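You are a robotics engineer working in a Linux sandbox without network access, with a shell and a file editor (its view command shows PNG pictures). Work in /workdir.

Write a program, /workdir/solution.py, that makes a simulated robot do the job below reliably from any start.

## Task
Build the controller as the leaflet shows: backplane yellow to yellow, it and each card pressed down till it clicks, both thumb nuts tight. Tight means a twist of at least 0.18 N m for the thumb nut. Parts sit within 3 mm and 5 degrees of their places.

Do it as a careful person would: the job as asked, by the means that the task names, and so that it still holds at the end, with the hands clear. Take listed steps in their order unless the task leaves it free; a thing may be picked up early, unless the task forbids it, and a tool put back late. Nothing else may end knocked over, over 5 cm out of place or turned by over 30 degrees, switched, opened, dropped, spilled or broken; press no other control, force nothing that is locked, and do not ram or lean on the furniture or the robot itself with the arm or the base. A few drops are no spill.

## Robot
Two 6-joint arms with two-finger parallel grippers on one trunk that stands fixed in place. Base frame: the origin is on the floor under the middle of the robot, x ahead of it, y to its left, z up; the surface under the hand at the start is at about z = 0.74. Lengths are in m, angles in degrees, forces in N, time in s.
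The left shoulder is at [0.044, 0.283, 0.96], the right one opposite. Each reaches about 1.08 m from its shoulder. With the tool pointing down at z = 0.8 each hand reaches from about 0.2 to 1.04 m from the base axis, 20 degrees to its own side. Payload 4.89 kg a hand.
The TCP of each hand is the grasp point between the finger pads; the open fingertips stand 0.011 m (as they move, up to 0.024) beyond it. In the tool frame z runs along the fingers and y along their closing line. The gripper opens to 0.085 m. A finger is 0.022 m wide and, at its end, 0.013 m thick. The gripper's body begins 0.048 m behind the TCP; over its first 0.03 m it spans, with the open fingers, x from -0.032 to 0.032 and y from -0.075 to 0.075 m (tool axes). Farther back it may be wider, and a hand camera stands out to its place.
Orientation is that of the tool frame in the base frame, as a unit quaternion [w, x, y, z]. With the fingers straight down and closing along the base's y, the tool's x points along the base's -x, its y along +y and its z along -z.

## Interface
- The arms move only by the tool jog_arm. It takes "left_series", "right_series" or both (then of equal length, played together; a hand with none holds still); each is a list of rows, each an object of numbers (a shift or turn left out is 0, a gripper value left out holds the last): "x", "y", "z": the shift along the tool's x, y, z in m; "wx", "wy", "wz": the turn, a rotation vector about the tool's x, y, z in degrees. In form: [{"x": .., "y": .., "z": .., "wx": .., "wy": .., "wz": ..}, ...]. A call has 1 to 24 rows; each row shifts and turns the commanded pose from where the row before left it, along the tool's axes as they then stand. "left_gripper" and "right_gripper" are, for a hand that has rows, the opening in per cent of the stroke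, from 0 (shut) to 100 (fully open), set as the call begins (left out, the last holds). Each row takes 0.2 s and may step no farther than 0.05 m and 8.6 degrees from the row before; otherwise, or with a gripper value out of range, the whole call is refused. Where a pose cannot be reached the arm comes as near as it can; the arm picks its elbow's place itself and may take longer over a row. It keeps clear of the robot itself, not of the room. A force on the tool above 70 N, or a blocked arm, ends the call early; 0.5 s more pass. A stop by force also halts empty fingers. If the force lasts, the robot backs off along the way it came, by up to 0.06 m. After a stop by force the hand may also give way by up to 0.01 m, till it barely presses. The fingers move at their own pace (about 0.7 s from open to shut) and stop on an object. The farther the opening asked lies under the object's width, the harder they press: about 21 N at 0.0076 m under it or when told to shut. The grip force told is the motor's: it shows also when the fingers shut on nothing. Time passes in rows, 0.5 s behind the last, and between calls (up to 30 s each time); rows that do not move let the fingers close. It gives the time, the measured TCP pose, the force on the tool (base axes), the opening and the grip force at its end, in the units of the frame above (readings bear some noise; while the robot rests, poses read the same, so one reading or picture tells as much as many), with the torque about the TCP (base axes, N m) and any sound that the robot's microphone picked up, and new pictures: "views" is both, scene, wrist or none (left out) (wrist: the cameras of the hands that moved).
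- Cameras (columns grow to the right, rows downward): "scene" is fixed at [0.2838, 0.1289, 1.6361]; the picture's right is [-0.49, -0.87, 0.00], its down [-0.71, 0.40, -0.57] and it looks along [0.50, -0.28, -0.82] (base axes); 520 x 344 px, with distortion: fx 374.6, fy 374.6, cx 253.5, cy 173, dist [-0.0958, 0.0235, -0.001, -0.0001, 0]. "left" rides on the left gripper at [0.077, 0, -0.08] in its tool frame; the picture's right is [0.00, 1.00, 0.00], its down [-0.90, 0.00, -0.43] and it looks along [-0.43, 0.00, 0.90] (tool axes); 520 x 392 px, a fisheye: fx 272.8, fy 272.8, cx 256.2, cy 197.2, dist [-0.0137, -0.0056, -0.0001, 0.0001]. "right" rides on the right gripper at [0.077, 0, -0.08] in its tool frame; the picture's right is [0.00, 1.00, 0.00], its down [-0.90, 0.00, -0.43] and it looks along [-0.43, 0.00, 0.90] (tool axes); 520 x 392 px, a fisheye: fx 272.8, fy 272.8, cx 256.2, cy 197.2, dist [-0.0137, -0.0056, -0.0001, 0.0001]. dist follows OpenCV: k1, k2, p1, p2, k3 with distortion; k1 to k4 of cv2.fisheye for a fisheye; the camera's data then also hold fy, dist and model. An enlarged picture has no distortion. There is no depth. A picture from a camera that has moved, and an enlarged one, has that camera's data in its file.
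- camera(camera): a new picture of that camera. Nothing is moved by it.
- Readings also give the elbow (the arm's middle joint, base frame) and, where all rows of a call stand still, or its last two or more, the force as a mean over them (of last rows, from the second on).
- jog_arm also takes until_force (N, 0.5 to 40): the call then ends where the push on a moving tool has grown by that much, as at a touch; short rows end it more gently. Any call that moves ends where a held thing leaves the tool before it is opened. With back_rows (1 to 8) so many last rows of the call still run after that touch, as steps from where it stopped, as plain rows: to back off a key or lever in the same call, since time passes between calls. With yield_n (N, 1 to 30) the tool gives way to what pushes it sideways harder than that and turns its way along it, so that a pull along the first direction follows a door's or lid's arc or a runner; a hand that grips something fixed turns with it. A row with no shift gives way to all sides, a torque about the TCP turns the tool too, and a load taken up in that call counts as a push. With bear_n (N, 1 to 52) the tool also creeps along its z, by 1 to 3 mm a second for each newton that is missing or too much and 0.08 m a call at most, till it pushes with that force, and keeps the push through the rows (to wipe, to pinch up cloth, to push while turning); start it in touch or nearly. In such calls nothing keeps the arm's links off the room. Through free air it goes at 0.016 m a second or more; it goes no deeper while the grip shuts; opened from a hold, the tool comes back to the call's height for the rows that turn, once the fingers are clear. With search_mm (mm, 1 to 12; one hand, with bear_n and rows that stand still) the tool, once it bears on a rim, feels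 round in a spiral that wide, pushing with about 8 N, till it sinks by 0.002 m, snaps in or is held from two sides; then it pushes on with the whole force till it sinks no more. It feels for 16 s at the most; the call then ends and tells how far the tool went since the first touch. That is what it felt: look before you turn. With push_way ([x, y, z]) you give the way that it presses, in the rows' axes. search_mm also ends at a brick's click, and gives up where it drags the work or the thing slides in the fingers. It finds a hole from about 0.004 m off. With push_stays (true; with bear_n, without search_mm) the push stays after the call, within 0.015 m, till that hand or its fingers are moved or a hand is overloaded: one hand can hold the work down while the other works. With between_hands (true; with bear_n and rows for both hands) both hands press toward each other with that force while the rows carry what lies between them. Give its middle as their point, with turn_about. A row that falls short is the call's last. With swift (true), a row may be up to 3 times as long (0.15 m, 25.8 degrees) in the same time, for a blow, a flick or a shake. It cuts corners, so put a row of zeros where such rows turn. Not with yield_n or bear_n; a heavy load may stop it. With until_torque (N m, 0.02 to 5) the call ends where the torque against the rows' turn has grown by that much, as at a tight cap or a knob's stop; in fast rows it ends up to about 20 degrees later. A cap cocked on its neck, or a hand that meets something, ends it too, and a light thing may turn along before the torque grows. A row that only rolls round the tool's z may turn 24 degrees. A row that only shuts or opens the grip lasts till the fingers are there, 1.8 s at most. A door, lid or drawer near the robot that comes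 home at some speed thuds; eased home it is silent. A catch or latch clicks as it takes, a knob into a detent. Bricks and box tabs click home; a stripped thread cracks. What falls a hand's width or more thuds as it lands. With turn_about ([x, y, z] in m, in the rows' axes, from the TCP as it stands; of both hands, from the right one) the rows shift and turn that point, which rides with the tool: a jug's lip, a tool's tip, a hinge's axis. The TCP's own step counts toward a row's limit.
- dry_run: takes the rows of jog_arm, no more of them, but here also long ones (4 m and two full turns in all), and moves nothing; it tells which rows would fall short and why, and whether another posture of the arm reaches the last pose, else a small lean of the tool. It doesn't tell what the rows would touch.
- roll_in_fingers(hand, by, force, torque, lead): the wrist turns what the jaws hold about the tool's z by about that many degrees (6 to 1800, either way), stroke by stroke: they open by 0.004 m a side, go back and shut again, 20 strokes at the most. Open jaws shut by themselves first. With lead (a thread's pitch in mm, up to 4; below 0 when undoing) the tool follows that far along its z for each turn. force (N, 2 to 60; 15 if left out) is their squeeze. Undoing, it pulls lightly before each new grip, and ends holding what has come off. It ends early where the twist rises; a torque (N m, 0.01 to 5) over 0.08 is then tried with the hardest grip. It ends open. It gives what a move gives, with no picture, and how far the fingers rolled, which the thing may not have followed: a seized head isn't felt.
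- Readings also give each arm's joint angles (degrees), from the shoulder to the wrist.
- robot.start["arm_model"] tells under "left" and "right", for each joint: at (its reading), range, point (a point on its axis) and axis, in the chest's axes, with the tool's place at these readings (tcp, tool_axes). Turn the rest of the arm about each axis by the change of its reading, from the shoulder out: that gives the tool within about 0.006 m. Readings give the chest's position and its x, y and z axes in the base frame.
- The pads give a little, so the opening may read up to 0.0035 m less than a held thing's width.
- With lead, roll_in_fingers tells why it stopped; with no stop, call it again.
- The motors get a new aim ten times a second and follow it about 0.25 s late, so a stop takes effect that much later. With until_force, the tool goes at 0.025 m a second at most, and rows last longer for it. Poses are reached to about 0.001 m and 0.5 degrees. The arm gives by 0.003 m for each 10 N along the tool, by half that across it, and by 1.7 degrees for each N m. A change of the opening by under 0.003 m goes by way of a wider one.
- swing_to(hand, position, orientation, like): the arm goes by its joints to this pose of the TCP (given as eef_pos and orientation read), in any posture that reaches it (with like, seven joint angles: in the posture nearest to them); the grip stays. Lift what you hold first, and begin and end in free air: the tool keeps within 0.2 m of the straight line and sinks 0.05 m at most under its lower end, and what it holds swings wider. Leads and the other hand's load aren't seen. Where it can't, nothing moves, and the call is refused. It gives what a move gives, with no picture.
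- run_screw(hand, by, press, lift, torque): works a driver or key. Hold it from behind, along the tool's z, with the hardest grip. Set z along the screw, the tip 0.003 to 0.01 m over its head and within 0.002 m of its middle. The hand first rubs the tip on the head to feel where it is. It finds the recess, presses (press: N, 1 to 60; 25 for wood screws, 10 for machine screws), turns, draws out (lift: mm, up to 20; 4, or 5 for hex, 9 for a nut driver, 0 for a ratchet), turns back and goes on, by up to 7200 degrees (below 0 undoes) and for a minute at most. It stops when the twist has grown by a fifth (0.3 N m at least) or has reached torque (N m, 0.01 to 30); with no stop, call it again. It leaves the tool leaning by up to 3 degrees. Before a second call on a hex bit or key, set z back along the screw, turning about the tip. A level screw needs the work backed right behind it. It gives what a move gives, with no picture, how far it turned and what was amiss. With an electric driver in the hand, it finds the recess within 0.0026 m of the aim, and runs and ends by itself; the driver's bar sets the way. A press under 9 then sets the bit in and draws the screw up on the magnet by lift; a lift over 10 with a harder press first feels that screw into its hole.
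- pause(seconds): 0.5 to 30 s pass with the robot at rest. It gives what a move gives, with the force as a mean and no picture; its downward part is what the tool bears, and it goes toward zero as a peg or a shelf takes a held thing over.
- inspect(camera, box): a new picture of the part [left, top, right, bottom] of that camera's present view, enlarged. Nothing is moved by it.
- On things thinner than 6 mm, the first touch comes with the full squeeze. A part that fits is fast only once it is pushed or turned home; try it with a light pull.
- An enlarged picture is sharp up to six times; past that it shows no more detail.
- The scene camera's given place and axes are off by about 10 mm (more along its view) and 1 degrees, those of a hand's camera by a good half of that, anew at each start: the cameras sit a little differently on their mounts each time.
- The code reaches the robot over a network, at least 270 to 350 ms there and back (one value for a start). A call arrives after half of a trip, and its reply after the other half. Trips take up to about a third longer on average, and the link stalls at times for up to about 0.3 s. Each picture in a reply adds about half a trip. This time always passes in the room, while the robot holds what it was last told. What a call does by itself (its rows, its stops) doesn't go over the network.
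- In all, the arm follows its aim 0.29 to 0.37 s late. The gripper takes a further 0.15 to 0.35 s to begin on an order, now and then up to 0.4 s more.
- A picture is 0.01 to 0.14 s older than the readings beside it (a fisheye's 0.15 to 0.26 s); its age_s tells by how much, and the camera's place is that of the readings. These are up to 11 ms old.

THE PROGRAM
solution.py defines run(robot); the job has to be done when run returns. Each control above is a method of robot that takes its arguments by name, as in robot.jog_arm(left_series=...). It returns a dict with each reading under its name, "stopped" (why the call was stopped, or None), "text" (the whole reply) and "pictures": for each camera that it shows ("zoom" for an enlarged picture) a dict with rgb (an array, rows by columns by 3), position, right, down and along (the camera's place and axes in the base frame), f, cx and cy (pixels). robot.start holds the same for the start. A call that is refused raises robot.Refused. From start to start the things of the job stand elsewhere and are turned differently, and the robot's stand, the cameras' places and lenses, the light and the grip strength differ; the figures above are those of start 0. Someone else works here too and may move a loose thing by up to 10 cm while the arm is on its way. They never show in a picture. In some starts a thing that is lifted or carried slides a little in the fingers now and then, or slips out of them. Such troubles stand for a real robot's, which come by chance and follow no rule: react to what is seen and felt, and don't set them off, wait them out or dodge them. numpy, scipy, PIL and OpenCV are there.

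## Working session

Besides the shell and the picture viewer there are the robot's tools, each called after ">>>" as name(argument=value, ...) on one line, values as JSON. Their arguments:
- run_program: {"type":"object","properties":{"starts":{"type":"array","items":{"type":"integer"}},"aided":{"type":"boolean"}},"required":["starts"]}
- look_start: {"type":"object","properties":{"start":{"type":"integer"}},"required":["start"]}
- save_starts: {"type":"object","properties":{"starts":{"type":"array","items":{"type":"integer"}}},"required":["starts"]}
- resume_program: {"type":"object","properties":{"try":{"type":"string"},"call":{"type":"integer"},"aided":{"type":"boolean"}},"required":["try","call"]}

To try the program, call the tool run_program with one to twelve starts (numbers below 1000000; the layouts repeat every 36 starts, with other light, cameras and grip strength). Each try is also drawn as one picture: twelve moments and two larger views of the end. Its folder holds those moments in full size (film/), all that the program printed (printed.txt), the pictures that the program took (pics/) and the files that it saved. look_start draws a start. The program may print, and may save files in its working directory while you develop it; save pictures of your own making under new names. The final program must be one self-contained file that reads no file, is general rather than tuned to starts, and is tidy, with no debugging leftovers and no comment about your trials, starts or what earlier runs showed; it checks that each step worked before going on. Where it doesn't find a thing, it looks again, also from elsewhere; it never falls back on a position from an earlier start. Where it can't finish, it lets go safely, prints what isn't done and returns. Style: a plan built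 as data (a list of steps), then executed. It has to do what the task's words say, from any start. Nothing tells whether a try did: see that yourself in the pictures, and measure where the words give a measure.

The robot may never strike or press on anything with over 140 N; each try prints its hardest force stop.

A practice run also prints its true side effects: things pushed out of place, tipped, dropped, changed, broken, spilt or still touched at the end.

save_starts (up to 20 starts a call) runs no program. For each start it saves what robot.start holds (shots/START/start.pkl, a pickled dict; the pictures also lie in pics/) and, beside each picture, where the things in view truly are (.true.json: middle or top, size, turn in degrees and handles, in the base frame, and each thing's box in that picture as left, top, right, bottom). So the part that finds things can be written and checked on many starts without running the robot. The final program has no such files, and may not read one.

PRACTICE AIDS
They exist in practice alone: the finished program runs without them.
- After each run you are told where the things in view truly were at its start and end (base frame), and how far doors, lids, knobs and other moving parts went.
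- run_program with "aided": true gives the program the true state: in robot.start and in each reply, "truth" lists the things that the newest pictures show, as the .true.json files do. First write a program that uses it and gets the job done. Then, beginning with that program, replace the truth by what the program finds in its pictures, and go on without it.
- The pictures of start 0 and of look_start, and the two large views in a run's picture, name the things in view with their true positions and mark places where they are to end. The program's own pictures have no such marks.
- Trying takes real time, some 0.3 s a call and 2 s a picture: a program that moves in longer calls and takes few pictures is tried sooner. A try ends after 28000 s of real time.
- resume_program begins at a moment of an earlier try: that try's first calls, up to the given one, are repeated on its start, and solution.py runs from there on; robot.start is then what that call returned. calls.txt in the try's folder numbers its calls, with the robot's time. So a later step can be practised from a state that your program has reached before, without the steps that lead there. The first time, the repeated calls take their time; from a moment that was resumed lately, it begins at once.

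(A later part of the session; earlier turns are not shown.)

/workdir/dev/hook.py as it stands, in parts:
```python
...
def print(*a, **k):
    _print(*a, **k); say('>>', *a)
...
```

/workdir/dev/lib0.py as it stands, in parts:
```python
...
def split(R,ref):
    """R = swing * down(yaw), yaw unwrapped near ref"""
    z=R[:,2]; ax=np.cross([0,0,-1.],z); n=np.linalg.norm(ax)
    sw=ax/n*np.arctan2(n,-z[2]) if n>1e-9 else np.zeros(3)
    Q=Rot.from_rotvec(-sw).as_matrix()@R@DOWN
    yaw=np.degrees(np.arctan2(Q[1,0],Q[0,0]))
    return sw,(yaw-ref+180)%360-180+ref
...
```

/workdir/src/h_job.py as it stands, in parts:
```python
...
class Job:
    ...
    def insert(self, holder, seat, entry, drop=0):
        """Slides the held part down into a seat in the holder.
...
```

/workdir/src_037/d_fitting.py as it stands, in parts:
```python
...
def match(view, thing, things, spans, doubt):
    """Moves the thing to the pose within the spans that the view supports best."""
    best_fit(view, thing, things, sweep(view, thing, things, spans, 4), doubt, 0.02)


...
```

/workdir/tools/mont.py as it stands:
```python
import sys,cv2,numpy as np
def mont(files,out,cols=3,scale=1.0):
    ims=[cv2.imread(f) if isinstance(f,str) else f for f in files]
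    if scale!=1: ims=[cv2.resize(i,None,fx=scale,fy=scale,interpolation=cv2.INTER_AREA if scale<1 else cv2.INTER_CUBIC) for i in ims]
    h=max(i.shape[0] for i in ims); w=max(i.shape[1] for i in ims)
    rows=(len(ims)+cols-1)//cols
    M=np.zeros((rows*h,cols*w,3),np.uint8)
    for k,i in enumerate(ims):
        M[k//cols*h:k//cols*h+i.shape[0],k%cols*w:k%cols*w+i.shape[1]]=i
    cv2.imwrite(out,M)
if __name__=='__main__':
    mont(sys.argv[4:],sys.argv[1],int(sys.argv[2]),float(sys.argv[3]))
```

```bash
cd /workdir; pkill -f t_bar2; pkill -f plan_all; cp solution.py clean_038.py; cp -r src src_038; grep -c "DEV\|WINDOW" solution.py
```

```text
0
```

>>> run_program(starts=[246,247,248,249,250,251,252,253,254,255,256,257], aided=false)

```text
start 246: the program ran to its end; ended at 1811 s after 619 calls; force stops 0; side effects: none; picture: runs/038_start246/film.png
truly, at the start (base frame, m): card cage middle [0.888, -0.207, 0.799], turned -99.0 degrees; fan cassette middle [0.96, -0.505, 0.792], turned -90.0 degrees; air filter middle [0.96, -0.455, 0.792], turned -90.0 degrees; retaining bar middle [1.051, -0.219, 0.745], turned 97.0 degrees; backplane middle [0.804, -0.495, 0.746], turned -89.0 degrees; red plug-in card middle [0.84, 0.029, 0.788], turned -90.0 degrees; blue plug-in card middle [0.84, 0.134, 0.788], turned -90.0 degrees; white plug-in card middle [0.84, -0.036, 0.788], turned -90.0 degrees; green plug-in card middle [0.84, 0.1, 0.788], turned -90.0 degrees; green plug-in card middle [0.84, -0.002, 0.788], turned -90.0 degrees; yellow plug-in card middle [0.84, 0.064, 0.788], turned -90.0 degrees; thumb nut middle [1.053, 0.053, 0.747], turned 26.0 degrees; thumb nut middle [0.759, -0.171, 0.747], turned 112.0 degrees
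truly, at the end (base frame, m): card cage middle [0.79, -0.206, 0.799], turned -99.0 degrees; fan cassette middle [0.778, -0.283, 0.795], turned -98.0 degrees; air filter middle [0.774, -0.308, 0.795], turned -98.0 degrees; retaining bar middle [0.789, -0.206, 0.847], turned 81.0 degrees; backplane middle [0.794, -0.178, 0.757], turned -98.0 degrees; red plug-in card middle [0.804, -0.111, 0.799], turned -99.0 degrees; blue plug-in card middle [0.8, -0.136, 0.799], turned -99.0 degrees; white plug-in card middle [0.796, -0.164, 0.799], turned -98.0 degrees; green plug-in card middle [0.792, -0.192, 0.799], turned -99.0 degrees; green plug-in card middle [0.788, -0.219, 0.799], turned -99.0 degrees; yellow plug-in card middle [0.783, -0.249, 0.799], turned -99.0 degrees; thumb nut middle [0.771, -0.328, 0.859], turned 161.0 degrees; thumb nut middle [0.808, -0.083, 0.859], turned -65.0 degrees
Trouble: the part slipped out of the fingers.
Trouble: the thumb nut needs another grip.
Trouble: the part slipped out of the fingers.
The controller is built.

start 247: the program ran to its end; ended at 1324 s after 439 calls; force stops 0; side effects: none; picture: runs/038_start247/film.png
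truly, at the start (base frame, m): card cage middle [0.788, -0.278, 0.799], turned 88.0 degrees; fan cassette middle [0.91, -0.505, 0.792], turned -90.0 degrees; air filter middle [0.91, -0.455, 0.792], turned -90.0 degrees; retaining bar middle [0.964, -0.209, 0.745], turned 98.0 degrees; backplane middle [0.749, -0.606, 0.746], turned -109.0 degrees; red plug-in card middle [0.79, 0.029, 0.788], turned -90.0 degrees; blue plug-in card middle [0.79, 0.134, 0.788], turned -90.0 degrees; white plug-in card middle [0.79, -0.036, 0.788], turned -90.0 degrees; green plug-in card middle [0.79, 0.1, 0.788], turned -90.0 degrees; green plug-in card middle [0.79, -0.002, 0.788], turned -90.0 degrees; yellow plug-in card middle [0.79, 0.064, 0.788], turned -90.0 degrees; thumb nut middle [0.898, -0.188, 0.747], turned 155.0 degrees; thumb nut middle [0.69, 0.041, 0.747], turned -115.0 degrees
truly, at the end (base frame, m): card cage middle [0.786, -0.278, 0.799], turned 87.0 degrees; fan cassette middle [0.79, -0.2, 0.795], turned 87.0 degrees; air filter middle [0.79, -0.174, 0.795], turned 87.0 degrees; retaining bar middle [0.786, -0.278, 0.847], turned 87.0 degrees; backplane middle [0.785, -0.306, 0.757], turned 87.0 degrees; red plug-in card middle [0.781, -0.373, 0.799], turned 87.0 degrees; blue plug-in card middle [0.783, -0.348, 0.799], turned 87.0 degrees; white plug-in card middle [0.784, -0.32, 0.799], turned 87.0 degrees; green plug-in card middle [0.785, -0.292, 0.799], turned 87.0 degrees; green plug-in card middle [0.787, -0.264, 0.799], turned 87.0 degrees; yellow plug-in card middle [0.788, -0.233, 0.799], turned 87.0 degrees; thumb nut middle [0.792, -0.154, 0.859], turned -24.0 degrees; thumb nut middle [0.78, -0.402, 0.859], turned 5.0 degrees; short blue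 capsule middle [0.784, 0.75, 0.825], turned -180.0 degrees
The controller is built.

start 248: the program ran to its end; ended at 1454 s after 487 calls; force stops 0; side effects: none; picture: runs/038_start248/film.png
truly, at the start (base frame, m): card cage middle [0.815, -0.285, 0.799], turned 84.0 degrees; fan cassette middle [0.91, -0.555, 0.792], turned -90.0 degrees; air filter middle [0.91, -0.505, 0.792], turned -90.0 degrees; retaining bar middle [0.963, -0.18, 0.745], turned 97.0 degrees; backplane middle [0.742, -0.584, 0.746], turned -115.0 degrees; red plug-in card middle [0.79, -0.021, 0.788], turned -90.0 degrees; blue plug-in card middle [0.79, 0.084, 0.788], turned -90.0 degrees; white plug-in card middle [0.79, -0.086, 0.788], turned -90.0 degrees; green plug-in card middle [0.79, 0.05, 0.788], turned -90.0 degrees; green plug-in card middle [0.79, -0.052, 0.788], turned -90.0 degrees; yellow plug-in card middle [0.79, 0.014, 0.788], turned -90.0 degrees; thumb nut middle [0.897, 0.083, 0.747], turned 35.0 degrees; thumb nut middle [0.889, -0.097, 0.747], turned 46.0 degrees
truly, at the end (base frame, m): card cage middle [0.814, -0.285, 0.799], turned 83.0 degrees; fan cassette middle [0.823, -0.208, 0.795], turned 83.0 degrees; air filter middle [0.826, -0.182, 0.795], turned 83.0 degrees; retaining bar middle [0.815, -0.285, 0.847], turned -97.0 degrees; backplane middle [0.811, -0.313, 0.757], turned 83.0 degrees; red plug-in card middle [0.803, -0.38, 0.799], turned 83.0 degrees; blue plug-in card middle [0.806, -0.355, 0.799], turned 83.0 degrees; white plug-in card middle [0.809, -0.327, 0.799], turned 83.0 degrees; green plug-in card middle [0.816, -0.271, 0.799], turned 83.0 degrees; green plug-in card middle [0.813, -0.299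, 0.799], turned 83.0 degrees; yellow plug-in card middle [0.819, -0.241, 0.799], turned 83.0 degrees; thumb nut middle [0.8, -0.408, 0.859], turned -107.0 degrees; thumb nut middle [0.829, -0.162, 0.859], turned 61.0 degrees; short blue capsule middle [0.784, 0.7, 0.825], turned -180.0 degrees
Trouble: the retaining bar lay elsewhere.
The controller is built.

start 249: the program ran to its end; ended at 1718 s after 567 calls; force stops 0; side effects: none; picture: runs/038_start249/film.png
truly, at the start (base frame, m): card cage middle [0.804, -0.167, 0.799], turned -85.0 degrees; fan cassette middle [0.91, -0.405, 0.792], turned -90.0 degrees; air filter middle [0.91, -0.355, 0.792], turned -90.0 degrees; retaining bar middle [0.936, -0.148, 0.745], turned -97.0 degrees; backplane middle [0.756, -0.479, 0.746], turned -6.0 degrees; red plug-in card middle [0.79, 0.129, 0.788], turned -90.0 degrees; blue plug-in card middle [0.79, 0.234, 0.788], turned -90.0 degrees; white plug-in card middle [0.79, 0.064, 0.788], turned -90.0 degrees; green plug-in card middle [0.79, 0.2, 0.788], turned -90.0 degrees; green plug-in card middle [0.79, 0.098, 0.788], turned -90.0 degrees; yellow plug-in card middle [0.79, 0.164, 0.788], turned -90.0 degrees; thumb nut middle [0.705, 0.016, 0.747], turned -101.0 degrees; thumb nut middle [1.011, -0.003, 0.747], turned 176.0 degrees
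truly, at the end (base frame, m): card cage middle [0.803, -0.165, 0.799], turned -85.0 degrees; fan cassette middle [0.81, -0.243, 0.795], turned -85.0 degrees; air filter middle [0.813, -0.269, 0.795], turned -85.0 degrees; retaining bar middle [0.802, -0.165, 0.847], turned -85.0 degrees; backplane middle [0.801, -0.138, 0.757], turned -85.0 degrees; red plug-in card middle [0.795, -0.071, 0.799], turned -85.0 degrees; blue plug-in card middle [0.797, -0.096, 0.799], turned -85.0 degrees; white plug-in card middle [0.799, -0.124, 0.799], turned -85.0 degrees; green plug-in card middle [0.805, -0.179, 0.799], turned -85.0 degrees; green plug-in card middle [0.802, -0.151, 0.799], turned -85.0 degrees; yellow plug-in card middle [0.807, -0.21, 0.799], turned -85.0 degrees; thumb nut middle [0.791, -0.042, 0.859], turned 108.0 degrees; thumb nut middle [0.814, -0.289, 0.859], turned -33.0 degrees
Trouble: the part slipped out of the fingers.
Trouble: the part slipped out of the fingers.
Trouble: the part slipped out of the fingers.
Not done: 1 of the latches not heard to click

start 250: the program ran to its end; ended at 1266 s after 427 calls; force stops 0; side effects: none; picture: runs/038_start250/film.png
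truly, at the start (base frame, m): card cage middle [0.868, -0.299, 0.799], turned -96.0 degrees; fan cassette middle [0.96, -0.555, 0.792], turned -90.0 degrees; air filter middle [0.96, -0.505, 0.792], turned -90.0 degrees; retaining bar middle [1.014, -0.224, 0.745], turned -93.0 degrees; backplane middle [0.798, -0.561, 0.746], turned -109.0 degrees; red plug-in card middle [0.84, -0.021, 0.788], turned -90.0 degrees; blue plug-in card middle [0.84, 0.084, 0.788], turned -90.0 degrees; white plug-in card middle [0.84, -0.086, 0.788], turned -90.0 degrees; green plug-in card middle [0.84, 0.05, 0.788], turned -90.0 degrees; green plug-in card middle [0.84, -0.052, 0.788], turned -90.0 degrees; yellow plug-in card middle [0.84, 0.014, 0.788], turned -90.0 degrees; thumb nut middle [0.95, 0.034, 0.747], turned -64.0 degrees; thumb nut middle [0.732, -0.17, 0.747], turned 113.0 degrees
truly, at the end (base frame, m): card cage middle [0.849, -0.298, 0.799], turned -97.0 degrees; fan cassette middle [0.841, -0.375, 0.795], turned -97.0 degrees; air filter middle [0.838, -0.402, 0.795], turned -96.0 degrees; retaining bar middle [0.848, -0.299, 0.847], turned 83.0 degrees; backplane middle [0.853, -0.27, 0.757], turned -97.0 degrees; red plug-in card middle [0.86, -0.204, 0.799], turned -97.0 degrees; blue plug-in card middle [0.858, -0.229, 0.799], turned -97.0 degrees; white plug-in card middle [0.854, -0.256, 0.799], turned -97.0 degrees; green plug-in card middle [0.851, -0.284, 0.799], turned -97.0 degrees; green plug-in card middle [0.848, -0.312, 0.799], turned -97.0 degrees; yellow plug-in card middle [0.844, -0.342, 0.799], turned -97.0 degrees; thumb nut middle [0.835, -0.421, 0.859], turned 52.0 degrees; thumb nut middle [0.864, -0.175, 0.859], turned -89.0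 degrees
The controller is built.

start 251: the program ran to its end; ended at 1415 s after 446 calls; force stops 0; side effects: none; picture: runs/038_start251/film.png
truly, at the start (base frame, m): card cage middle [0.799, -0.206, 0.799], turned -173.0 degrees; fan cassette middle [0.91, -0.455, 0.792], turned -90.0 degrees; air filter middle [0.91, -0.405, 0.792], turned -90.0 degrees; retaining bar middle [0.996, -0.199, 0.745], turned 93.0 degrees; backplane middle [0.739, -0.465, 0.746], turned 153.0 degrees; red plug-in card middle [0.79, 0.079, 0.788], turned -90.0 degrees; blue plug-in card middle [0.79, 0.184, 0.788], turned -90.0 degrees; white plug-in card middle [0.79, 0.014, 0.788], turned -90.0 degrees; green plug-in card middle [0.79, 0.15, 0.788], turned -90.0 degrees; green plug-in card middle [0.79, 0.048, 0.788], turned -90.0 degrees; yellow plug-in card middle [0.79, 0.114, 0.788], turned -90.0 degrees; thumb nut middle [0.731, -0.093, 0.747], turned -72.0 degrees; thumb nut middle [0.907, 0.253, 0.747], turned -16.0 degrees
truly, at the end (base frame, m): card cage middle [0.796, -0.262, 0.799], turned -173.0 degrees; fan cassette middle [0.718, -0.271, 0.795], turned -173.0 degrees; air filter middle [0.693, -0.275, 0.795], turned -173.0 degrees; retaining bar middle [0.795, -0.261, 0.847], turned 7.0 degrees; backplane middle [0.824, -0.258, 0.757], turned -173.0 degrees; red plug-in card middle [0.89, -0.25, 0.799], turned -173.0 degrees; blue plug-in card middle [0.865, -0.253, 0.799], turned -173.0 degrees; white plug-in card middle [0.838, -0.257, 0.799], turned -173.0 degrees; green plug-in card middle [0.81, -0.26, 0.799], turned -173.0 degrees; green plug-in card middle [0.782, -0.263, 0.799], turned -173.0 degrees; yellow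 plug-in card middle [0.752, -0.267, 0.799], turned -173.0 degrees; thumb nut middle [0.673, -0.277, 0.859], turned 68.0 degrees; thumb nut middle [0.919, -0.247, 0.859], turned 125.0 degrees
Trouble: the part slipped out of the fingers.
Trouble: the blue card needs another grip.
The controller is built.

start 252: the program ran to its end; ended at 1229 s after 411 calls; force stops 0; side effects: none; picture: runs/038_start252/film.png
truly, at the start (base frame, m): card cage middle [0.712, -0.15, 0.799], turned 119.0 degrees; fan cassette middle [0.86, -0.405, 0.792], turned -90.0 degrees; air filter middle [0.86, -0.355, 0.792], turned -90.0 degrees; retaining bar middle [0.884, -0.137, 0.745], turned 103.0 degrees; backplane middle [0.705, -0.486, 0.746], turned -53.0 degrees; red plug-in card middle [0.74, 0.129, 0.788], turned -90.0 degrees; blue plug-in card middle [0.74, 0.234, 0.788], turned -90.0 degrees; white plug-in card middle [0.74, 0.064, 0.788], turned -90.0 degrees; green plug-in card middle [0.74, 0.2, 0.788], turned -90.0 degrees; green plug-in card middle [0.74, 0.098, 0.788], turned -90.0 degrees; yellow plug-in card middle [0.74, 0.164, 0.788], turned -90.0 degrees; thumb nut middle [0.907, 0.066, 0.747], turned 131.0 degrees; thumb nut middle [0.994, 0.095, 0.747], turned -70.0 degrees
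truly, at the end (base frame, m): card cage middle [0.71, -0.15, 0.799], turned 119.0 degrees; fan cassette middle [0.672, -0.082, 0.795], turned 119.0 degrees; air filter middle [0.659, -0.059, 0.795], turned 119.0 degrees; retaining bar middle [0.71, -0.149, 0.847], turned 119.0 degrees; backplane middle [0.724, -0.174, 0.757], turned 120.0 degrees; red plug-in card middle [0.757, -0.233, 0.799], turned 119.0 degrees; blue plug-in card middle [0.745, -0.211, 0.799], turned 119.0 degrees; white plug-in card middle [0.731, -0.187, 0.799], turned 119.0 degrees; green plug-in card middle [0.703, -0.138, 0.799], turned 120.0 degrees; green plug-in card middle [0.717, -0.162, 0.799], turned 120.0 degrees; yellow plug-in card middle [0.688, -0.111, 0.799], turned 119.0 degrees; thumb nut middle [0.771, -0.258, 0.859], turned -56.0 degrees; thumb nut middle [0.649, -0.042, 0.859], turned 107.0 degrees
The controller is built.

start 253: the program ran to its end; ended at 1330 s after 474 calls; force stops 0; side effects: none; picture: runs/038_start253/film.png
truly, at the start (base frame, m): card cage middle [0.762, -0.164, 0.799], turned -80.0 degrees; fan cassette middle [0.91, -0.405, 0.792], turned -90.0 degrees; air filter middle [0.91, -0.355, 0.792], turned -90.0 degrees; retaining bar middle [0.935, -0.029, 0.745], turned -87.0 degrees; backplane middle [0.797, -0.515, 0.746], turned 153.0 degrees; red plug-in card middle [0.79, 0.129, 0.788], turned -90.0 degrees; blue plug-in card middle [0.79, 0.234, 0.788], turned -90.0 degrees; white plug-in card middle [0.79, 0.064, 0.788], turned -90.0 degrees; green plug-in card middle [0.79, 0.2, 0.788], turned -90.0 degrees; green plug-in card middle [0.79, 0.098, 0.788], turned -90.0 degrees; yellow plug-in card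 middle [0.79, 0.164, 0.788], turned -90.0 degrees; thumb nut middle [1.009, 0.116, 0.747], turned 30.0 degrees; thumb nut middle [0.947, 0.183, 0.747], turned -48.0 degrees
truly, at the end (base frame, m): card cage middle [0.761, -0.164, 0.799], turned -81.0 degrees; fan cassette middle [0.773, -0.241, 0.795], turned -80.0 degrees; air filter middle [0.778, -0.267, 0.795], turned -81.0 degrees; retaining bar middle [0.76, -0.164, 0.847], turned 99.0 degrees; backplane middle [0.756, -0.137, 0.757], turned -81.0 degrees; red plug-in card middle [0.745, -0.07, 0.799], turned -81.0 degrees; blue plug-in card middle [0.749, -0.095, 0.799], turned -80.0 degrees; white plug-in card middle [0.754, -0.123, 0.799], turned -81.0 degrees; green plug-in card middle [0.758, -0.15, 0.799], turned -81.0 degrees; green plug-in card middle [0.763, -0.178, 0.799], turned -81.0 degrees; yellow plug-in card middle [0.768, -0.208, 0.799], turned -81.0 degrees; thumb nut middle [0.781, -0.287, 0.859], turned 165.0 degrees; thumb nut middle [0.741, -0.042, 0.859], turned 82.0 degrees
The controller is built.

start 254: the program ran to its end; ended at 1448 s after 492 calls; force stops 0; side effects: none; picture: runs/038_start254/film.png
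truly, at the start (base frame, m): card cage middle [0.923, -0.123, 0.799], turned 163.0 degrees; fan cassette middle [0.96, -0.355, 0.792], turned -90.0 degrees; air filter middle [0.96, -0.305, 0.792], turned -90.0 degrees; retaining bar middle [0.729, -0.056, 0.745], turned 91.0 degrees; backplane middle [0.85, -0.498, 0.746], turned -86.0 degrees; red plug-in card middle [0.84, 0.179, 0.788], turned -90.0 degrees; blue plug-in card middle [0.84, 0.284, 0.788], turned -90.0 degrees; white plug-in card middle [0.84, 0.114, 0.788], turned -90.0 degrees; green plug-in card middle [0.84, 0.25, 0.788], turned -90.0 degrees; green plug-in card middle [0.84, 0.148, 0.788], turned -90.0 degrees; yellow plug-in card middle [0.84, 0.214, 0.788], turned -90.0 degrees; thumb nut middle [0.944, 0.054, 0.747], turned -31.0 degrees; thumb nut middle [0.753, 0.265, 0.747], turned 88.0 degrees
truly, at the end (base frame, m): card cage middle [0.826, -0.218, 0.799], turned -126.0 degrees; fan cassette middle [0.78, -0.282, 0.795], turned -126.0 degrees; air filter middle [0.765, -0.302, 0.795], turned -126.0 degrees; retaining bar middle [0.826, -0.218, 0.847], turned -126.0 degrees; backplane middle [0.842, -0.195, 0.757], turned -126.0 degrees; red plug-in card middle [0.881, -0.141, 0.799], turned -126.0 degrees; blue plug-in card middle [0.867, -0.161, 0.799], turned -125.0 degrees; white plug-in card middle [0.851, -0.184, 0.799], turned -126.0 degrees; green plug-in card middle [0.818, -0.23, 0.799], turned -126.0 degrees; green plug-in card middle [0.834, -0.207, 0.799], turned -125.0 degrees; yellow plug-in card middle [0.8, -0.254, 0.799], turned -125.0 degrees; thumb nut middle [0.754, -0.319, 0.859], turned 94.0 degrees; thumb nut middle [0.898, -0.117, 0.859], turned -122.0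 degrees
Trouble: the cage lay elsewhere.
The controller is built.

start 255: the program ran to its end; ended at 1253 s after 488 calls; force stops 0; side effects: none; picture: runs/038_start255/film.png
truly, at the start (base frame, m): card cage middle [0.894, -0.214, 0.799], turned -93.0 degrees; fan cassette middle [0.91, -0.505, 0.792], turned -90.0 degrees; air filter middle [0.91, -0.455, 0.792], turned -90.0 degrees; retaining bar middle [0.741, -0.222, 0.745], turned 107.0 degrees; backplane middle [0.758, -0.489, 0.746], turned -81.0 degrees; red plug-in card middle [0.79, 0.029, 0.788], turned -90.0 degrees; blue plug-in card middle [0.79, 0.134, 0.788], turned -90.0 degrees; white plug-in card middle [0.79, -0.036, 0.788], turned -90.0 degrees; green plug-in card middle [0.79, 0.1, 0.788], turned -90.0 degrees; green plug-in card middle [0.79, -0.002, 0.788], turned -90.0 degrees; yellow plug-in card middle [0.79, 0.064, 0.788], turned -90.0 degrees; thumb nut middle [0.905, 0.122, 0.747], turned -175.0 degrees; thumb nut middle [0.933, 0.195, 0.747], turned -121.0 degrees
truly, at the end (base frame, m): card cage middle [0.874, -0.214, 0.799], turned -93.0 degrees; fan cassette middle [0.91, -0.505, 0.792], turned -90.0 degrees; air filter middle [0.91, -0.455, 0.792], turned -90.0 degrees; retaining bar middle [0.741, -0.222, 0.745], turned 107.0 degrees; backplane middle [0.876, -0.186, 0.757], turned -93.0 degrees; red plug-in card middle [0.879, -0.119, 0.799], turned -93.0 degrees; blue plug-in card middle [0.878, -0.144, 0.799], turned -93.0 degrees; white plug-in card middle [0.876, -0.172, 0.799], turned -93.0 degrees; green plug-in card middle [0.875, -0.2, 0.799], turned -93.0 degrees; green plug-in card middle [0.874, -0.228, 0.799],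 turned -93.0 degrees; yellow plug-in card middle [0.79, 0.029, 0.751], turned -3.0 degrees; thumb nut middle [0.768, -0.139, 0.747], turned 65.0 degrees; thumb nut middle [0.697, 0.205, 0.747], turned -120.0 degrees; short blue capsule middle [0.784, 0.75, 0.825], turned 180.0 degrees
Trouble: the thumb nut lay elsewhere.
Trouble: the part slipped out of the fingers.
Trouble: the part slipped out of the fingers.
Stopped: the next part is out of reach.
Not done: yellow card, air filter, fan cassette, retaining bar, thumb nut, thumb nut

start 256: the program ran to its end; ended at 1336 s after 443 calls; force stops 0; side effects: none; picture: runs/038_start256/film.png
truly, at the start (base frame, m): card cage middle [0.698, -0.232, 0.799], turned 98.0 degrees; fan cassette middle [0.86, -0.455, 0.792], turned -90.0 degrees; air filter middle [0.86, -0.405, 0.792], turned -90.0 degrees; retaining bar middle [0.86, -0.141, 0.745], turned -113.0 degrees; backplane middle [0.683, -0.543, 0.746], turned -31.0 degrees; red plug-in card middle [0.74, 0.079, 0.788], turned -90.0 degrees; blue plug-in card middle [0.74, 0.184, 0.788], turned -90.0 degrees; white plug-in card middle [0.74, 0.014, 0.788], turned -90.0 degrees; green plug-in card middle [0.74, 0.15, 0.788], turned -90.0 degrees; green plug-in card middle [0.74, 0.048, 0.788], turned -90.0 degrees; yellow plug-in card middle [0.74, 0.114, 0.788], turned -90.0 degrees; thumb nut middle [1.009, -0.069, 0.747], turned -154.0 degrees; thumb nut middle [1.006, -0.242, 0.747], turned 142.0 degrees
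truly, at the end (base frame, m): card cage middle [0.697, -0.232, 0.799], turned 98.0 degrees; fan cassette middle [0.686, -0.155, 0.795], turned 98.0 degrees; air filter middle [0.681, -0.129, 0.795], turned 99.0 degrees; retaining bar middle [0.697, -0.233, 0.847], turned 99.0 degrees; backplane middle [0.701, -0.26, 0.757], turned 98.0 degrees; red plug-in card middle [0.711, -0.326, 0.799], turned 98.0 degrees; blue plug-in card middle [0.707, -0.301, 0.799], turned 99.0 degrees; white plug-in card middle [0.703, -0.274, 0.799], turned 99.0 degrees; green plug-in card middle [0.699, -0.246, 0.799], turned 99.0 degrees; green plug-in card middle [0.695, -0.218, 0.799], turned 98.0 degrees; yellow plug-in card middle [0.69, -0.188, 0.799], turned 98.0 degrees; thumb nut middle [0.679, -0.109, 0.859], turned 21.0 degrees; thumb nut middle [0.715, -0.355, 0.859], turned -68.0 degrees; short blue capsule middle [0.734, 0.8, 0.825], turned -180.0 degrees
Trouble: the thumb nut lay elsewhere.
The controller is built.

start 257: the program ran to its end; ended at 1244 s after 381 calls; force stops 0; side effects: none; picture: runs/038_start257/film.png
truly, at the start (base frame, m): card cage middle [0.726, -0.148, 0.799], turned -102.0 degrees; fan cassette middle [0.86, -0.405, 0.792], turned -90.0 degrees; air filter middle [0.86, -0.355, 0.792], turned -90.0 degrees; retaining bar middle [0.893, -0.1, 0.745], turned 96.0 degrees; backplane middle [0.697, -0.446, 0.746], turned -64.0 degrees; red plug-in card middle [0.74, 0.129, 0.788], turned -90.0 degrees; blue plug-in card middle [0.74, 0.234, 0.788], turned -90.0 degrees; white plug-in card middle [0.74, 0.064, 0.788], turned -90.0 degrees; green plug-in card middle [0.74, 0.2, 0.788], turned -90.0 degrees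; green plug-in card middle [0.74, 0.098, 0.788], turned -90.0 degrees; yellow plug-in card middle [0.74, 0.164, 0.788], turned -90.0 degrees; thumb nut middle [0.939, 0.246, 0.747], turned -172.0 degrees; thumb nut middle [0.901, -0.279, 0.747], turned 177.0 degrees
truly, at the end (base frame, m): card cage middle [0.725, -0.147, 0.799], turned -102.0 degrees; fan cassette middle [0.708, -0.224, 0.795], turned -102.0 degrees; air filter middle [0.703, -0.249, 0.795], turned -102.0 degrees; retaining bar middle [0.724, -0.147, 0.847], turned 78.0 degrees; backplane middle [0.731, -0.12, 0.757], turned -103.0 degrees; red plug-in card middle [0.746, -0.054, 0.799], turned -102.0 degrees; blue plug-in card middle [0.74, -0.079, 0.799], turned -102.0 degrees; white plug-in card middle [0.734, -0.106, 0.799], turned -103.0 degrees; green plug-in card middle [0.722, -0.161, 0.799], turned -103.0 degrees; green plug-in card middle [0.728, -0.134, 0.799], turned -102.0 degrees; yellow plug-in card middle [0.715, -0.191, 0.799], turned -102.0 degrees; thumb nut middle [0.698, -0.268, 0.859], turned -47.0 degrees; thumb nut middle [0.752, -0.026, 0.859], turned -10.0 degrees
The controller is built.
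```

```bash
cd /workdir; ls runs/038_start249 runs/038_start249/pics | head -30; ls runs/038_start249/pics | wc -l; head -c 1500 runs/038_start249/calls.txt; grep -n -i "snap\|pop\|heard\|click" runs/038_start249/calls.txt | cut -c1-250 | head -30
```

```text
runs/038_start249:
calls.txt
film
film.png
pics
printed.txt
solution.py

runs/038_start249/pics:
000_left.json
000_left.png
000_right.json
000_right.png
000_scene.json
000_scene.png
002_zoom.json
002_zoom.png
006_zoom.json
006_zoom.png
009_right.json
009_right.png
011_right.json
011_right.png
015_left.json
015_left.png
018_left.json
018_left.png
022_zoom.json
022_zoom.png
028_zoom.json
196
1 3.0 s jog_arm
2 3.3 s inspect
3 5.6 s jog_arm
4 8.8 s jog_arm
5 9.2 s inspect
6 13.0 s jog_arm
7 13.4 s camera
8 16.6 s jog_arm
9 17.0 s camera
10 20.1 s jog_arm
11 23.3 s jog_arm
12 23.8 s camera
13 26.9 s jog_arm
14 27.4 s camera
15 61.7 s jog_arm
16 66.1 s jog_arm
17 66.6 s inspect
18 69.4 s jog_arm
19 75.2 s jog_arm
20 76.5 s jog_arm
21 76.9 s inspect
22 79.1 s jog_arm
23 82.5 s jog_arm
24 84.3 s jog_arm
25 86.4 s jog_arm
26 88.2 s jog_arm
27 93.4 s jog_arm
28 95.5 s jog_arm
29 98.4 s jog_arm
30 100.2 s jog_arm
31 102.2 s jog_arm
32 109.1 s jog_arm
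33 113.0 s jog_arm
34 118.8 s jog_arm
35 119.3 s inspect
36 122.0 s jog_arm
37 127.8 s jog_arm
38 129.2 s jog_arm
39 129.6 s inspect
40 131.8 s jog_arm
41 135.2 s jog_arm
42 137.2 s jog_arm
43 139.1 s jog_arm
44 144.4 s jog_arm
45 146.4 s jog_arm
46 149.3 s jog_arm
47 151.1 s jog_arm
48 153.1 s jog_arm
49 161.8 s jog_arm
50 167.6 s jog_arm
51 169.4 s jog_arm
52 173.4 s jog_arm
53 173.8 s inspect
54 176.9 s jog_arm
55 182.8 s jog_arm
56 183.9 s jog_arm
57 184.3 s inspect
58 186.5 s jog_arm
59 190.1 s jog_arm
60 192.5 s jog_arm
61 195.6 s jog_arm
62 199.9 s jog_arm
63 200.3 s inspect
64 204.8 s jog_arm
65 209.0 s jog_arm
66 212.0 s jog_arm
67 212.4 s inspect
68 215.7 s jog_arm
69 218.7 s jog_arm
70 220.5 s jog_arm
71 222.4 s jog_arm
72 225.0 s jog_arm
73 229.2 s jog_arm
74 233.2 s jog_arm
75 233.6 s inspect
76 237.1 s jog_arm
77 240.1 s jog_arm
78 240.4 s inspect
79 242.5 s jog_arm
80 245.9 s jog_arm
81 247.9 s jog_arm
82 251.2
```

View /workdir/runs/038_start249/film.png

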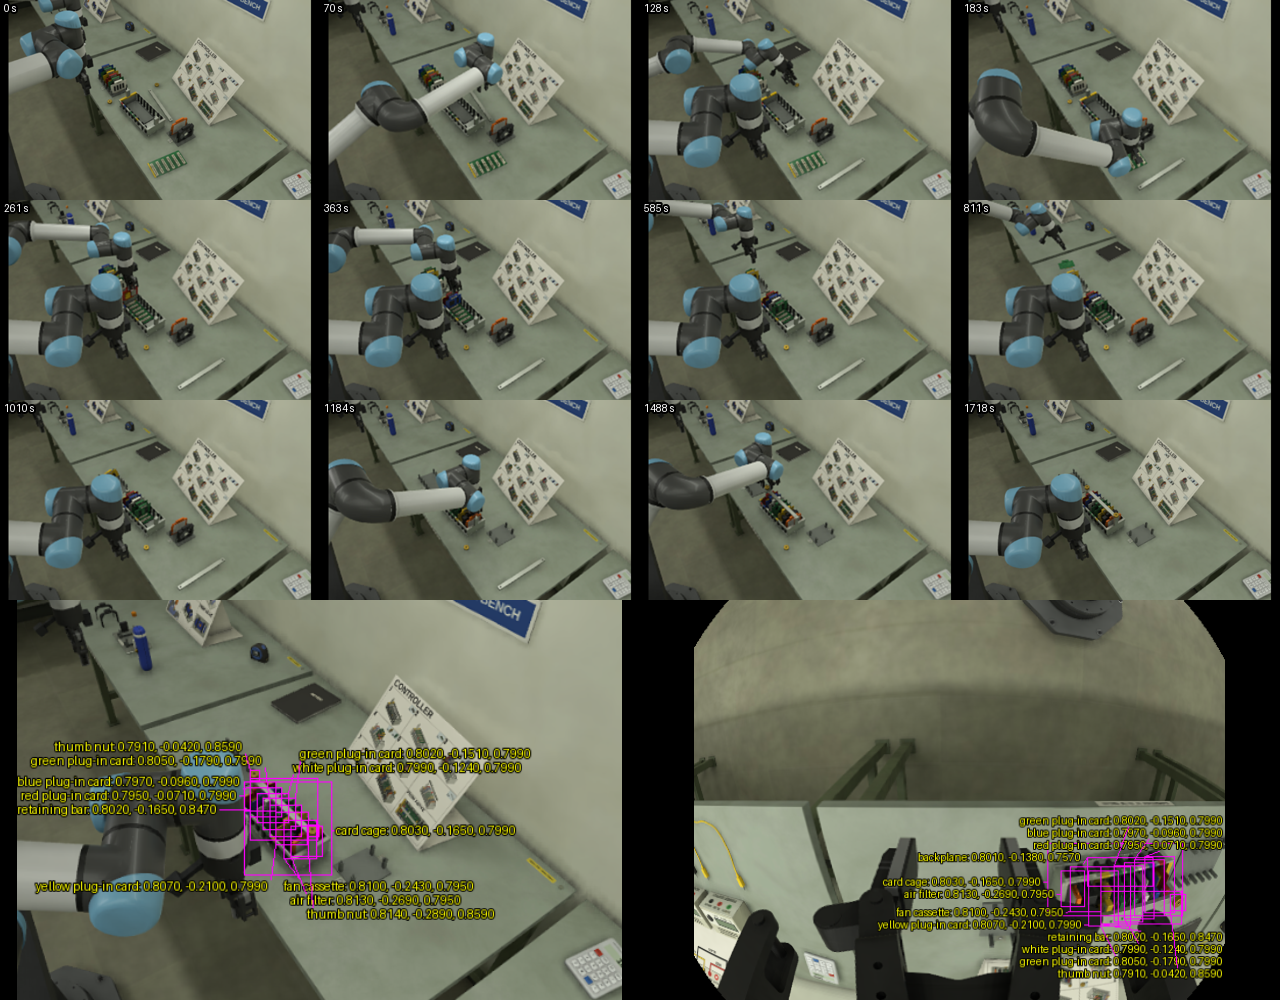

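```bash
cd /workdir; grep -l "not heard" runs/*/printed.txt; grep -h "heard:" runs/03*/log.txt | sed 's/.*heard:/heard:/' | cut -c1-60 | sort | uniq -c | sort -rn | head -20; python3 - <<'E'
import re
L=[l.split() for l in open('/workdir/runs/038_start249/calls.txt') if re.match(r'\d+ ',l)]
s='';t0=0
for n,t,_,k,*r in L:
    t=float(t)
    if k!='jog_arm' : s+=f' [{n}:{k[0]}@{t:.0f}]'
    else: s+='.'
print(s)
E
ls runs/038_start249/pics/*.png | sed 's/.*\///;s/.png//' | tr '\n' ' '
```

```text
runs/033_start198/printed.txt
runs/035_start223/printed.txt
runs/038_start249/printed.txt
    584 heard: snap
     14 heard: pop
      8 heard: thud
      2 heard: thud stopped in row 9 (right hand): the held thing le
      1 heard: thud, thud, thud fingers rolled: 340.0 stopped: the g
      1 heard: thud stopped in row 10 (right hand): the held thing l
      1 heard: thud stopped in row 10 (left hand): the held thing le
      1 heard: pop, pop, pop, pop, pop, pop, pop stopped in row 9 (r
. [2:i@3].. [5:i@9]. [7:c@13]. [9:c@17].. [12:c@24]. [14:c@27].. [17:i@67]... [21:i@77]............. [35:i@119]... [39:i@130]............. [53:i@174]... [57:i@184]..... [63:i@200]... [67:i@212]....... [75:i@234].. [78:i@240]...... [85:i@257]......................... [111:i@308].. [114:i@315]..... [120:i@330].. [123:i@338]..................... [145:i@386].. [148:i@393]...... [155:i@408]................... [175:i@448].. [178:i@455]...... [185:i@471]................... [205:i@510].. [208:i@517]....... [216:i@539]. [218:i@542]. [220:i@545]. [222:i@549]. [224:i@552]. [226:i@585]. [228:i@588]. [230:i@591]. [232:i@594]. [234:i@598].. [237:i@612]........ [246:i@640]. [248:i@643]. [250:i@646]. [252:i@649]. [254:i@653]. [256:i@686]. [258:i@689]. [260:i@692]. [262:i@695]. [264:i@699].... [269:i@730]............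 [282:i@762]. [284:i@765]. [286:i@768]. [288:i@772]. [290:i@775]. [292:i@808]. [294:i@811]. [296:i@814]. [298:i@817]. [300:i@821]... [304:i@839]....... [312:i@859]...................... [335:i@910].. [338:i@916]......... [348:i@940]. [350:i@943]. [352:i@946]. [354:i@950]. [356:i@953]. [358:i@986]. [360:i@989]. [362:i@992]. [364:i@995]. [366:i@999]... [370:i@1018]...... [377:i@1035]............ [390:i@1062].. [393:i@1068]..... [399:i@1081].. [402:i@1090]................ [419:i@1123].. [422:i@1129]..... [428:i@1142].. [431:i@1151]......................... [457:i@1202]... [461:i@1212]...... [468:i@1229]................... [488:i@1268].. [491:i@1277]... [495:i@1287]....... [503:i@1304]................... [523:r@1404] [524:r@1466] [525:r@1488].... [530:i@1499]... [534:i@1508]....... [542:i@1525].................. [561:r@1623] [562:r@1686] [563:r@1709]....
000_left 000_right 000_scene 002_zoom 006_zoom 009_right 011_right 015_left 018_left 022_zoom 028_zoom 048_zoom 053_zoom 072_zoom 077_zoom 084_zoom 089_zoom 099_zoom 102_zoom 110_zoom 140_zoom 143_zoom 150_zoom 153_zoom 178_zoom 181_zoom 189_zoom 210_zoom 213_zoom 221_zoom 243_zoom 246_zoom 255_zoom 257_zoom 259_zoom 261_zoom 263_zoom 266_zoom 268_zoom 270_zoom 272_zoom 274_zoom 277_zoom 287_zoom 289_zoom 291_zoom 293_zoom 296_zoom 298_zoom 301_zoom 303_zoom 305_zoom 307_zoom 313_zoom 326_zoom 328_zoom 331_zoom 333_zoom 335_zoom 337_zoom 340_zoom 342_zoom 344_zoom 346_zoom 350_zoom 359_zoom 383_zoom 386_zoom 396_zoom 398_zoom 400_zoom 403_zoom 405_zoom 407_zoom 409_zoom 411_zoom 413_zoom 415_zoom 420_zoom 427_zoom 440_zoom 444_zoom 450_zoom 453_zoom 471_zoom 474_zoom 480_zoom 483_zoom 510_zoom 514_zoom 521_zoom 542_zoom 545_zoom 549_zoom 557_zoom 587_zoom 591_zoom 599_zoom 
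```

```bash
cd /workdir; ls runs/038_start255/pics/*.png | sed 's/.*\///;s/.png//' | tr '\n' ' '; grep -n "pop" runs/03*/log.txt | cut -c1-150 | head -20
```

```text
000_left 000_right 000_scene 002_zoom 006_zoom 009_right 011_right 015_left 018_left 022_zoom 026_zoom 035_zoom 041_zoom 046_zoom 050_left 052_left 054_left 057_left 060_zoom 065_zoom 080_zoom 085_zoom 103_zoom 108_zoom 115_zoom 119_zoom 131_zoom 134_zoom 142_zoom 157_zoom 160_zoom 169_zoom 171_zoom 174_zoom 176_zoom 178_zoom 181_zoom 183_zoom 185_zoom 187_zoom 189_zoom 193_zoom 196_zoom 203_zoom 206_zoom 221_zoom 224_zoom 232_zoom 246_zoom 249_zoom 257_zoom 281_zoom 284_zoom 292_zoom 305_zoom 308_zoom 318_zoom 320_zoom 322_zoom 324_zoom 326_zoom 329_zoom 331_zoom 333_zoom 335_zoom 337_zoom 339_zoom 341_zoom 343_zoom 345_zoom 347_zoom 350_zoom 352_zoom 354_zoom 356_zoom 358_zoom 360_right 362_right 365_left 367_left 371_zoom 373_zoom 375_zoom 377_zoom 379_zoom 382_zoom 384_zoom 386_zoom 388_zoom 390_zoom 392_zoom 394_zoom 396_zoom 398_zoom 400_zoom 402_zoom 404_zoom 407_zoom 409_zoom 411_zoom 413_zoom 415_zoom 417_zoom 419_zoom 421_zoom 424_zoom 426_zoom 428_zoom 430_zoom 432_zoom 434_zoom 436_zoom 438_zoom 440_zoom 442_zoom 444_zoom 446_zoom 448_zoom 450_zoom 453_zoom 455_zoom 457_zoom 459_zoom 461_zoom 463_zoom 465_zoom 468_zoom 470_zoom 472_zoom 474_zoom 476_zoom 478_zoom 480_zoom 482_zoom 484_zoom 486_zoom 488_zoom 490_zoom 492_zoom 494_zoom 498_zoom 500_zoom 502_zoom 504_zoom 506_zoom 508_zoom 510_zoom 512_zoom 514_zoom 517_zoom 520_right 522_right 525_left 527_left 529_left 531_left 534_right 536_right 538_right runs/030_start154/log.txt:99:[221 563s v41]    ! heard: pop
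runs/030_start154/log.txt:135:[284 698s v47]    ! heard: pop
runs/030_start174/log.txt:75:[164 457s v31]    ! heard: pop
runs/032_start182/log.txt:105:[230 611s v38]    ! heard: pop
runs/032_start187/log.txt:96:[194 487s v28]    ! heard: pop
runs/032_start190/log.txt:149:[336 846s v55]    ! heard: pop
runs/033_start193/log.txt:99:[209 559s v38]    ! heard: pop
runs/033_start194/log.txt:58:[126 331s v26]    ! heard: pop
runs/033_start197/log.txt:91:[202 556s v43]    ! heard: pop
runs/033_start198/log.txt:64:[152 396s v30]    ! heard: pop
runs/033_start198/log.txt:76:[176 439s v30]    ! heard: pop
runs/034_start211/log.txt:50:[127 304s v16]    ! heard: pop
runs/034_start211/log.txt:65:[175 384s v16]    ! heard: pop
runs/035_start223/log.txt:218:[497 1519s v98]    ! heard: pop, pop, pop, pop, pop, pop, pop stopped in row 9 (right hand): the force on the tool passe
runs/036_start236/log.txt:207:[450 1094s v76]    ! heard: pop
```

```bash
cd /workdir; for r in 033_start198 030_start174 034_start211; do echo == $r; grep "heard\|pressed\|== install\|slipped\|>>" runs/$r/log.txt | cut -c1-75 | head -42 | paste - - ; done; sed -n 56,80p runs/033_start198/log.txt | cut -c1-150
```

```text
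== 033_start198
[44 128s v9] >> Trouble: the part slipped out of the fingers.	[66 189s v19] == install backplane right lean 0 w 38 from [ 802. -490.  740
[87 250s v23]    ! heard: snap	[89 255s v23] == install red card right lean 15 w 12 from [786. 180. 745.] 
[130 340s v26]    ! heard: snap	[131 342s v26]   pressed red card latched 2
[131 342s v26] == install blue card left lean 15 w 12 from [789. 283. 745.]	[152 396s v30]    ! heard: pop
[157 405s v30]    ! heard: snap	[158 407s v30]   pressed blue card latched 2
[176 439s v30]    ! heard: pop	[176 439s v30]   pressed blue card latched 1
[180 447s v30]    ! heard: snap	[181 449s v30]   pressed red card latched 2
[206 498s v30]   pressed backplane latched 2	[206 498s v30] == install white card right lean 5 w 12 from [789. 114. 745.
[241 575s v33]    ! heard: snap	[242 577s v33]   pressed white card latched 3
[242 577s v33] == install green card left lean 5 w 12 from [789. 148. 745.]	[266 631s v36]    ! heard: snap
[267 633s v36]   pressed green card latched 4	[267 633s v36] == install green card left lean 5 w 12 from [788. 249. 745.]
[293 694s v39]    ! heard: snap	[294 696s v39]   pressed green card latched 5
[294 696s v39] == install yellow card left lean 0 w 12 from [789. 216. 745.	[324 760s v42]    ! heard: snap
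[325 762s v42]   pressed yellow card latched 6	[325 762s v42] == install air filter right lean 0 w 8 from [ 909. -307.  74
[365 854s v46]   pressed air filter latched 6	[365 854s v46] == install fan cassette right lean 0 w 12 from [ 910. -356. 
[417 963s v50]   pressed fan cassette latched 6	[417 963s v50] == install retaining bar left lean 5 w 18 from [909.  66. 74
[451 1040s v53] == install thumb nut right lean 0 w 27 from [696.  43. 740.	[489 1253s v56] == install thumb nut left lean 0 w 27 from [878. 361. 740.]
[502 1281s v60] >> Trouble: the thumb nut lay elsewhere.	[502 1281s v60] == install thumb nut left lean 0 w 27 from [853. 420. 740.]
[540 1492s v63] >> Not done: 1 latch(es) not heard to click	
== 030_start174
[26 82s v9] >> Trouble: the thumb nut lay elsewhere.	[33 115s v12] >> Trouble: the thumb nut lay elsewhere.
[79 275s v21] >> Trouble: the thumb nut needs another grip.	[79 275s v21] == install backplane right lean 0 w 38 from [ 802. -495.  740
[104 337s v25]    ! heard: snap	[106 341s v25] == install red card right lean 10 w 12 from [838.  33. 745.]
[137 400s v28]    ! heard: snap	[138 402s v28]   pressed red card latched 2
[138 402s v28] == install blue card left lean 10 w 12 from [838. 135. 745.]	[164 457s v31]    ! heard: pop
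[172 472s v31]    ! heard: snap	[173 473s v31]   pressed blue card latched 2
[184 493s v31]   pressed blue card latched 2	[188 501s v31]    ! heard: snap
[189 503s v31]   pressed red card latched 3	[189 503s v31] == install white card right lean 0 w 12 from [841. -35. 745.
[226 578s v34]    ! heard: snap	[227 580s v34]   pressed white card latched 4
[227 580s v34] == install green card right lean 15 w 12 from [839. 101. 745	[268 658s v37]    ! heard: snap
[269 660s v37]   pressed green card latched 5	[269 660s v37] == install green card right lean 0 w 12 from [838.  -1. 745.
[299 716s v40]    ! heard: snap	[300 718s v40]   pressed green card latched 6
[300 718s v40] == install yellow card right lean 10 w 12 from [839.  67. 74	[328 773s v43]    ! heard: snap
[329 775s v43]   pressed yellow card latched 7	[329 775s v43] == install air filter right lean 5 w 8 from [ 956. -454.  74
[393 897s v50]   pressed air filter latched 7	[393 897s v50] == install fan cassette right lean 10 w 12 from [ 959. -504.
[429 971s v54]   pressed fan cassette latched 7	[429 971s v54] == install retaining bar right lean 0 w 18 from [ 919. -233.
[459 1037s v58] >> Trouble: the thumb nut needs another grip.	[475 1073s v60] == install thumb nut right lean 0 w 27 from [732.  96. 740.
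[484 1093s v63] >> Trouble: the thumb nut lay elsewhere.	[484 1093s v63] == install thumb nut right lean 0 w 27 from [732.  92. 740.
[491 1104s v66] >> Trouble: the thumb nut lay elsewhere.	[491 1104s v66] == install thumb nut right lean 0 w 27 from [732.  93. 740.
[498 1116s v69] >> Trouble: the thumb nut lay elsewhere.	[498 1116s v69] == install thumb nut right lean 0 w 27 from [731.  92. 740.
[505 1127s v72] >> Trouble: the thumb nut lay elsewhere.	[505 1127s v72] == install thumb nut right lean 0 w 27 from [732.  91. 740.
== 034_start211
[62 171s v11] == install backplane right lean 0 w 38 from [ 786. -606.  740	[86 234s v15]    ! heard: snap
[127 304s v16]    ! heard: pop	[133 314s v16]    ! heard: snap
[175 384s v16]    ! heard: pop	[182 396s v16]    ! heard: snap
[232 482s v16] == install red card right lean 0 w 12 from [788.  31. 745.] 	[256 540s v19]    ! heard: snap
[257 542s v19]   pressed red card latched 2	[257 542s v19] == install blue card right lean 10 w 12 from [790. 133. 745.
[281 601s v22]    ! heard: snap	[282 603s v22]   pressed blue card latched 3
[282 603s v22] == install white card right lean 0 w 12 from [791. -35. 745.	[320 682s v25]    ! heard: snap
[321 684s v25]   pressed white card latched 4	[321 684s v25] == install green card right lean 5 w 12 from [792.  99. 745.
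[346 741s v28]    ! heard: snap	[347 743s v28]   pressed green card latched 5
[347 743s v28] == install green card right lean 0 w 12 from [792.  -3. 745.	[359 772s v30] >> Trouble: the part slipped out of the fingers.
[389 872s v41] >> Trouble: the part slipped out of the fingers.	[448 1054s v62] == install green card right lean 29 w 48 from [ 800. -562. 
[476 1121s v64]    ! heard: snap	[477 1123s v64]   pressed green card latched 6
[477 1123s v64] == install yellow card right lean 5 w 12 from [791.  66. 74	[502 1182s v67]    ! heard: snap
[503 1184s v67]   pressed yellow card latched 7	[503 1184s v67] == install air filter right lean 0 w 8 from [ 908. -456.  7
[534 1254s v71]   pressed air filter latched 7	[534 1254s v71] == install fan cassette right lean 0 w 12 from [ 911. -506.
[580 1352s v75]   pressed fan cassette latched 7	[580 1352s v75] == install retaining bar right lean 0 w 18 from [ 948. -282
[620 1433s v78] == install thumb nut right lean 0 w 27 from [688.  41. 740.	[650 1643s v81] == install thumb nut right lean 0 w 27 from [ 912. -210.  7
[682 1842s v84] >> The controller is built.	
[131 342s v26] == install blue card left lean 15 w 12 from [789. 283. 745.] yaw -90 tilt 0 to [ 764. -199.  754.] yaw 87 tilt 0 (0s)
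[135 351s v27]   fit card rack  [-0.4  0.9 -0.  -0.   0.1 -0.1] sup 0.62 col 0.97 
[138 358s v28]   fit blue card  [ 0.6  0.6 -0.3 -0.  -0.1 -0.1] sup 0.79 col 0.94 err [ 0.4 -0.7  0. ] yaw -0.2 tilt 1
[141 365s v28]   grip 0 Ft [-0.3  0.2  0.1] M [-1.2 -1.   0.7] w 12.0
[145 376s v29]   fit cage  [ 0.3 -1.8  0.  -0.  -0.  -0. ] sup 0.86 col 0.90 err [0.8 0.2 0.3] yaw -0.3 tilt 0
[148 384s v30]   fit cage  [ 0.8  0.  -0.  -0.   0.  -0. ] sup 0.83 col 0.91 err [0.8 1.1 0.2] yaw -0.4 tilt 0
[148 384s v30]   fit blue card HELD [-0.   0.3  0.2 -0.1  0.  -0.1] sup 0.77 col 0.91 err [ 1.2  1.1 -1. ] yaw 0.6 tilt 0
[151 394s v30]   down at 12.9
[152 396s v30]    ! heard: pop
[152 396s v30]   grip 16 Ft [ 0.8 -0.5 -0.4] M [-0.1 -1.  -0. ] w 15.7
[157 405s v30]    ! heard: snap
[157 405s v30]   touch 8.8 short F [-0.6  0.3 -0.2]
[157 405s v30]   ease False Ft [-0.6 -0.3 -0. ] M [ 1.2 -2.1 -0.6] w 0.0
[157 405s v30]   down at 2.8
[158 407s v30]   pressed blue card latched 2
[162 415s v30]   touch 9.3 short F [-1.  -0.1  1.2]
[168 425s v30]   ease True Ft [ 2.1 -0.9 -5.5] M [-1.8  1.1 -0.7] w 0.0
[169 427s v30]   touch 8.1 short F [-0.8  0.   1.1]
[175 437s v30]   ease False Ft [ 2.8  2.3 -9.2] M [-1.1 -2.9 -0.4] w 0.0
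[175 437s v30]   down at 2.0
[176 439s v30]    ! heard: pop
[176 439s v30]   pressed blue card latched 1
[180 447s v30]    ! heard: snap
[180 447s v30]   touch 9.2 short F [ 0.5 -0.3 -0.3]
[180 447s v30]   ease False Ft [0.3 0.3 0.5] M [5.  0.7 1.2] w 0.0
```

```bash
cd /workdir; python3 - <<'E'
import cv2,sys
sys.path.insert(0,'/workdir/tools')
from mont import mont
def m(run,ns,out,cols=4,sc=0.75):
    ims=[]
    for n in ns:
        im=cv2.imread(f'/workdir/runs/{run}/pics/{n}.png');im=cv2.resize(im,None,fx=sc,fy=sc);cv2.putText(im,n,(4,14),0,.5,(0,255,255));ims.append(im)
    mont(ims,f'/workdir/v/{out}.png',cols)
m('038_start249',[f'{n:03}_zoom' for n in (99,110,150,153,189,221,255,266,277,298,337,359)],'a')
m('038_start255',[f'{n:03}_zoom' for n in (308,318,322,329,333,339,350,392,453,498,508,517)],'b')
E
```

```text
(no output)
```

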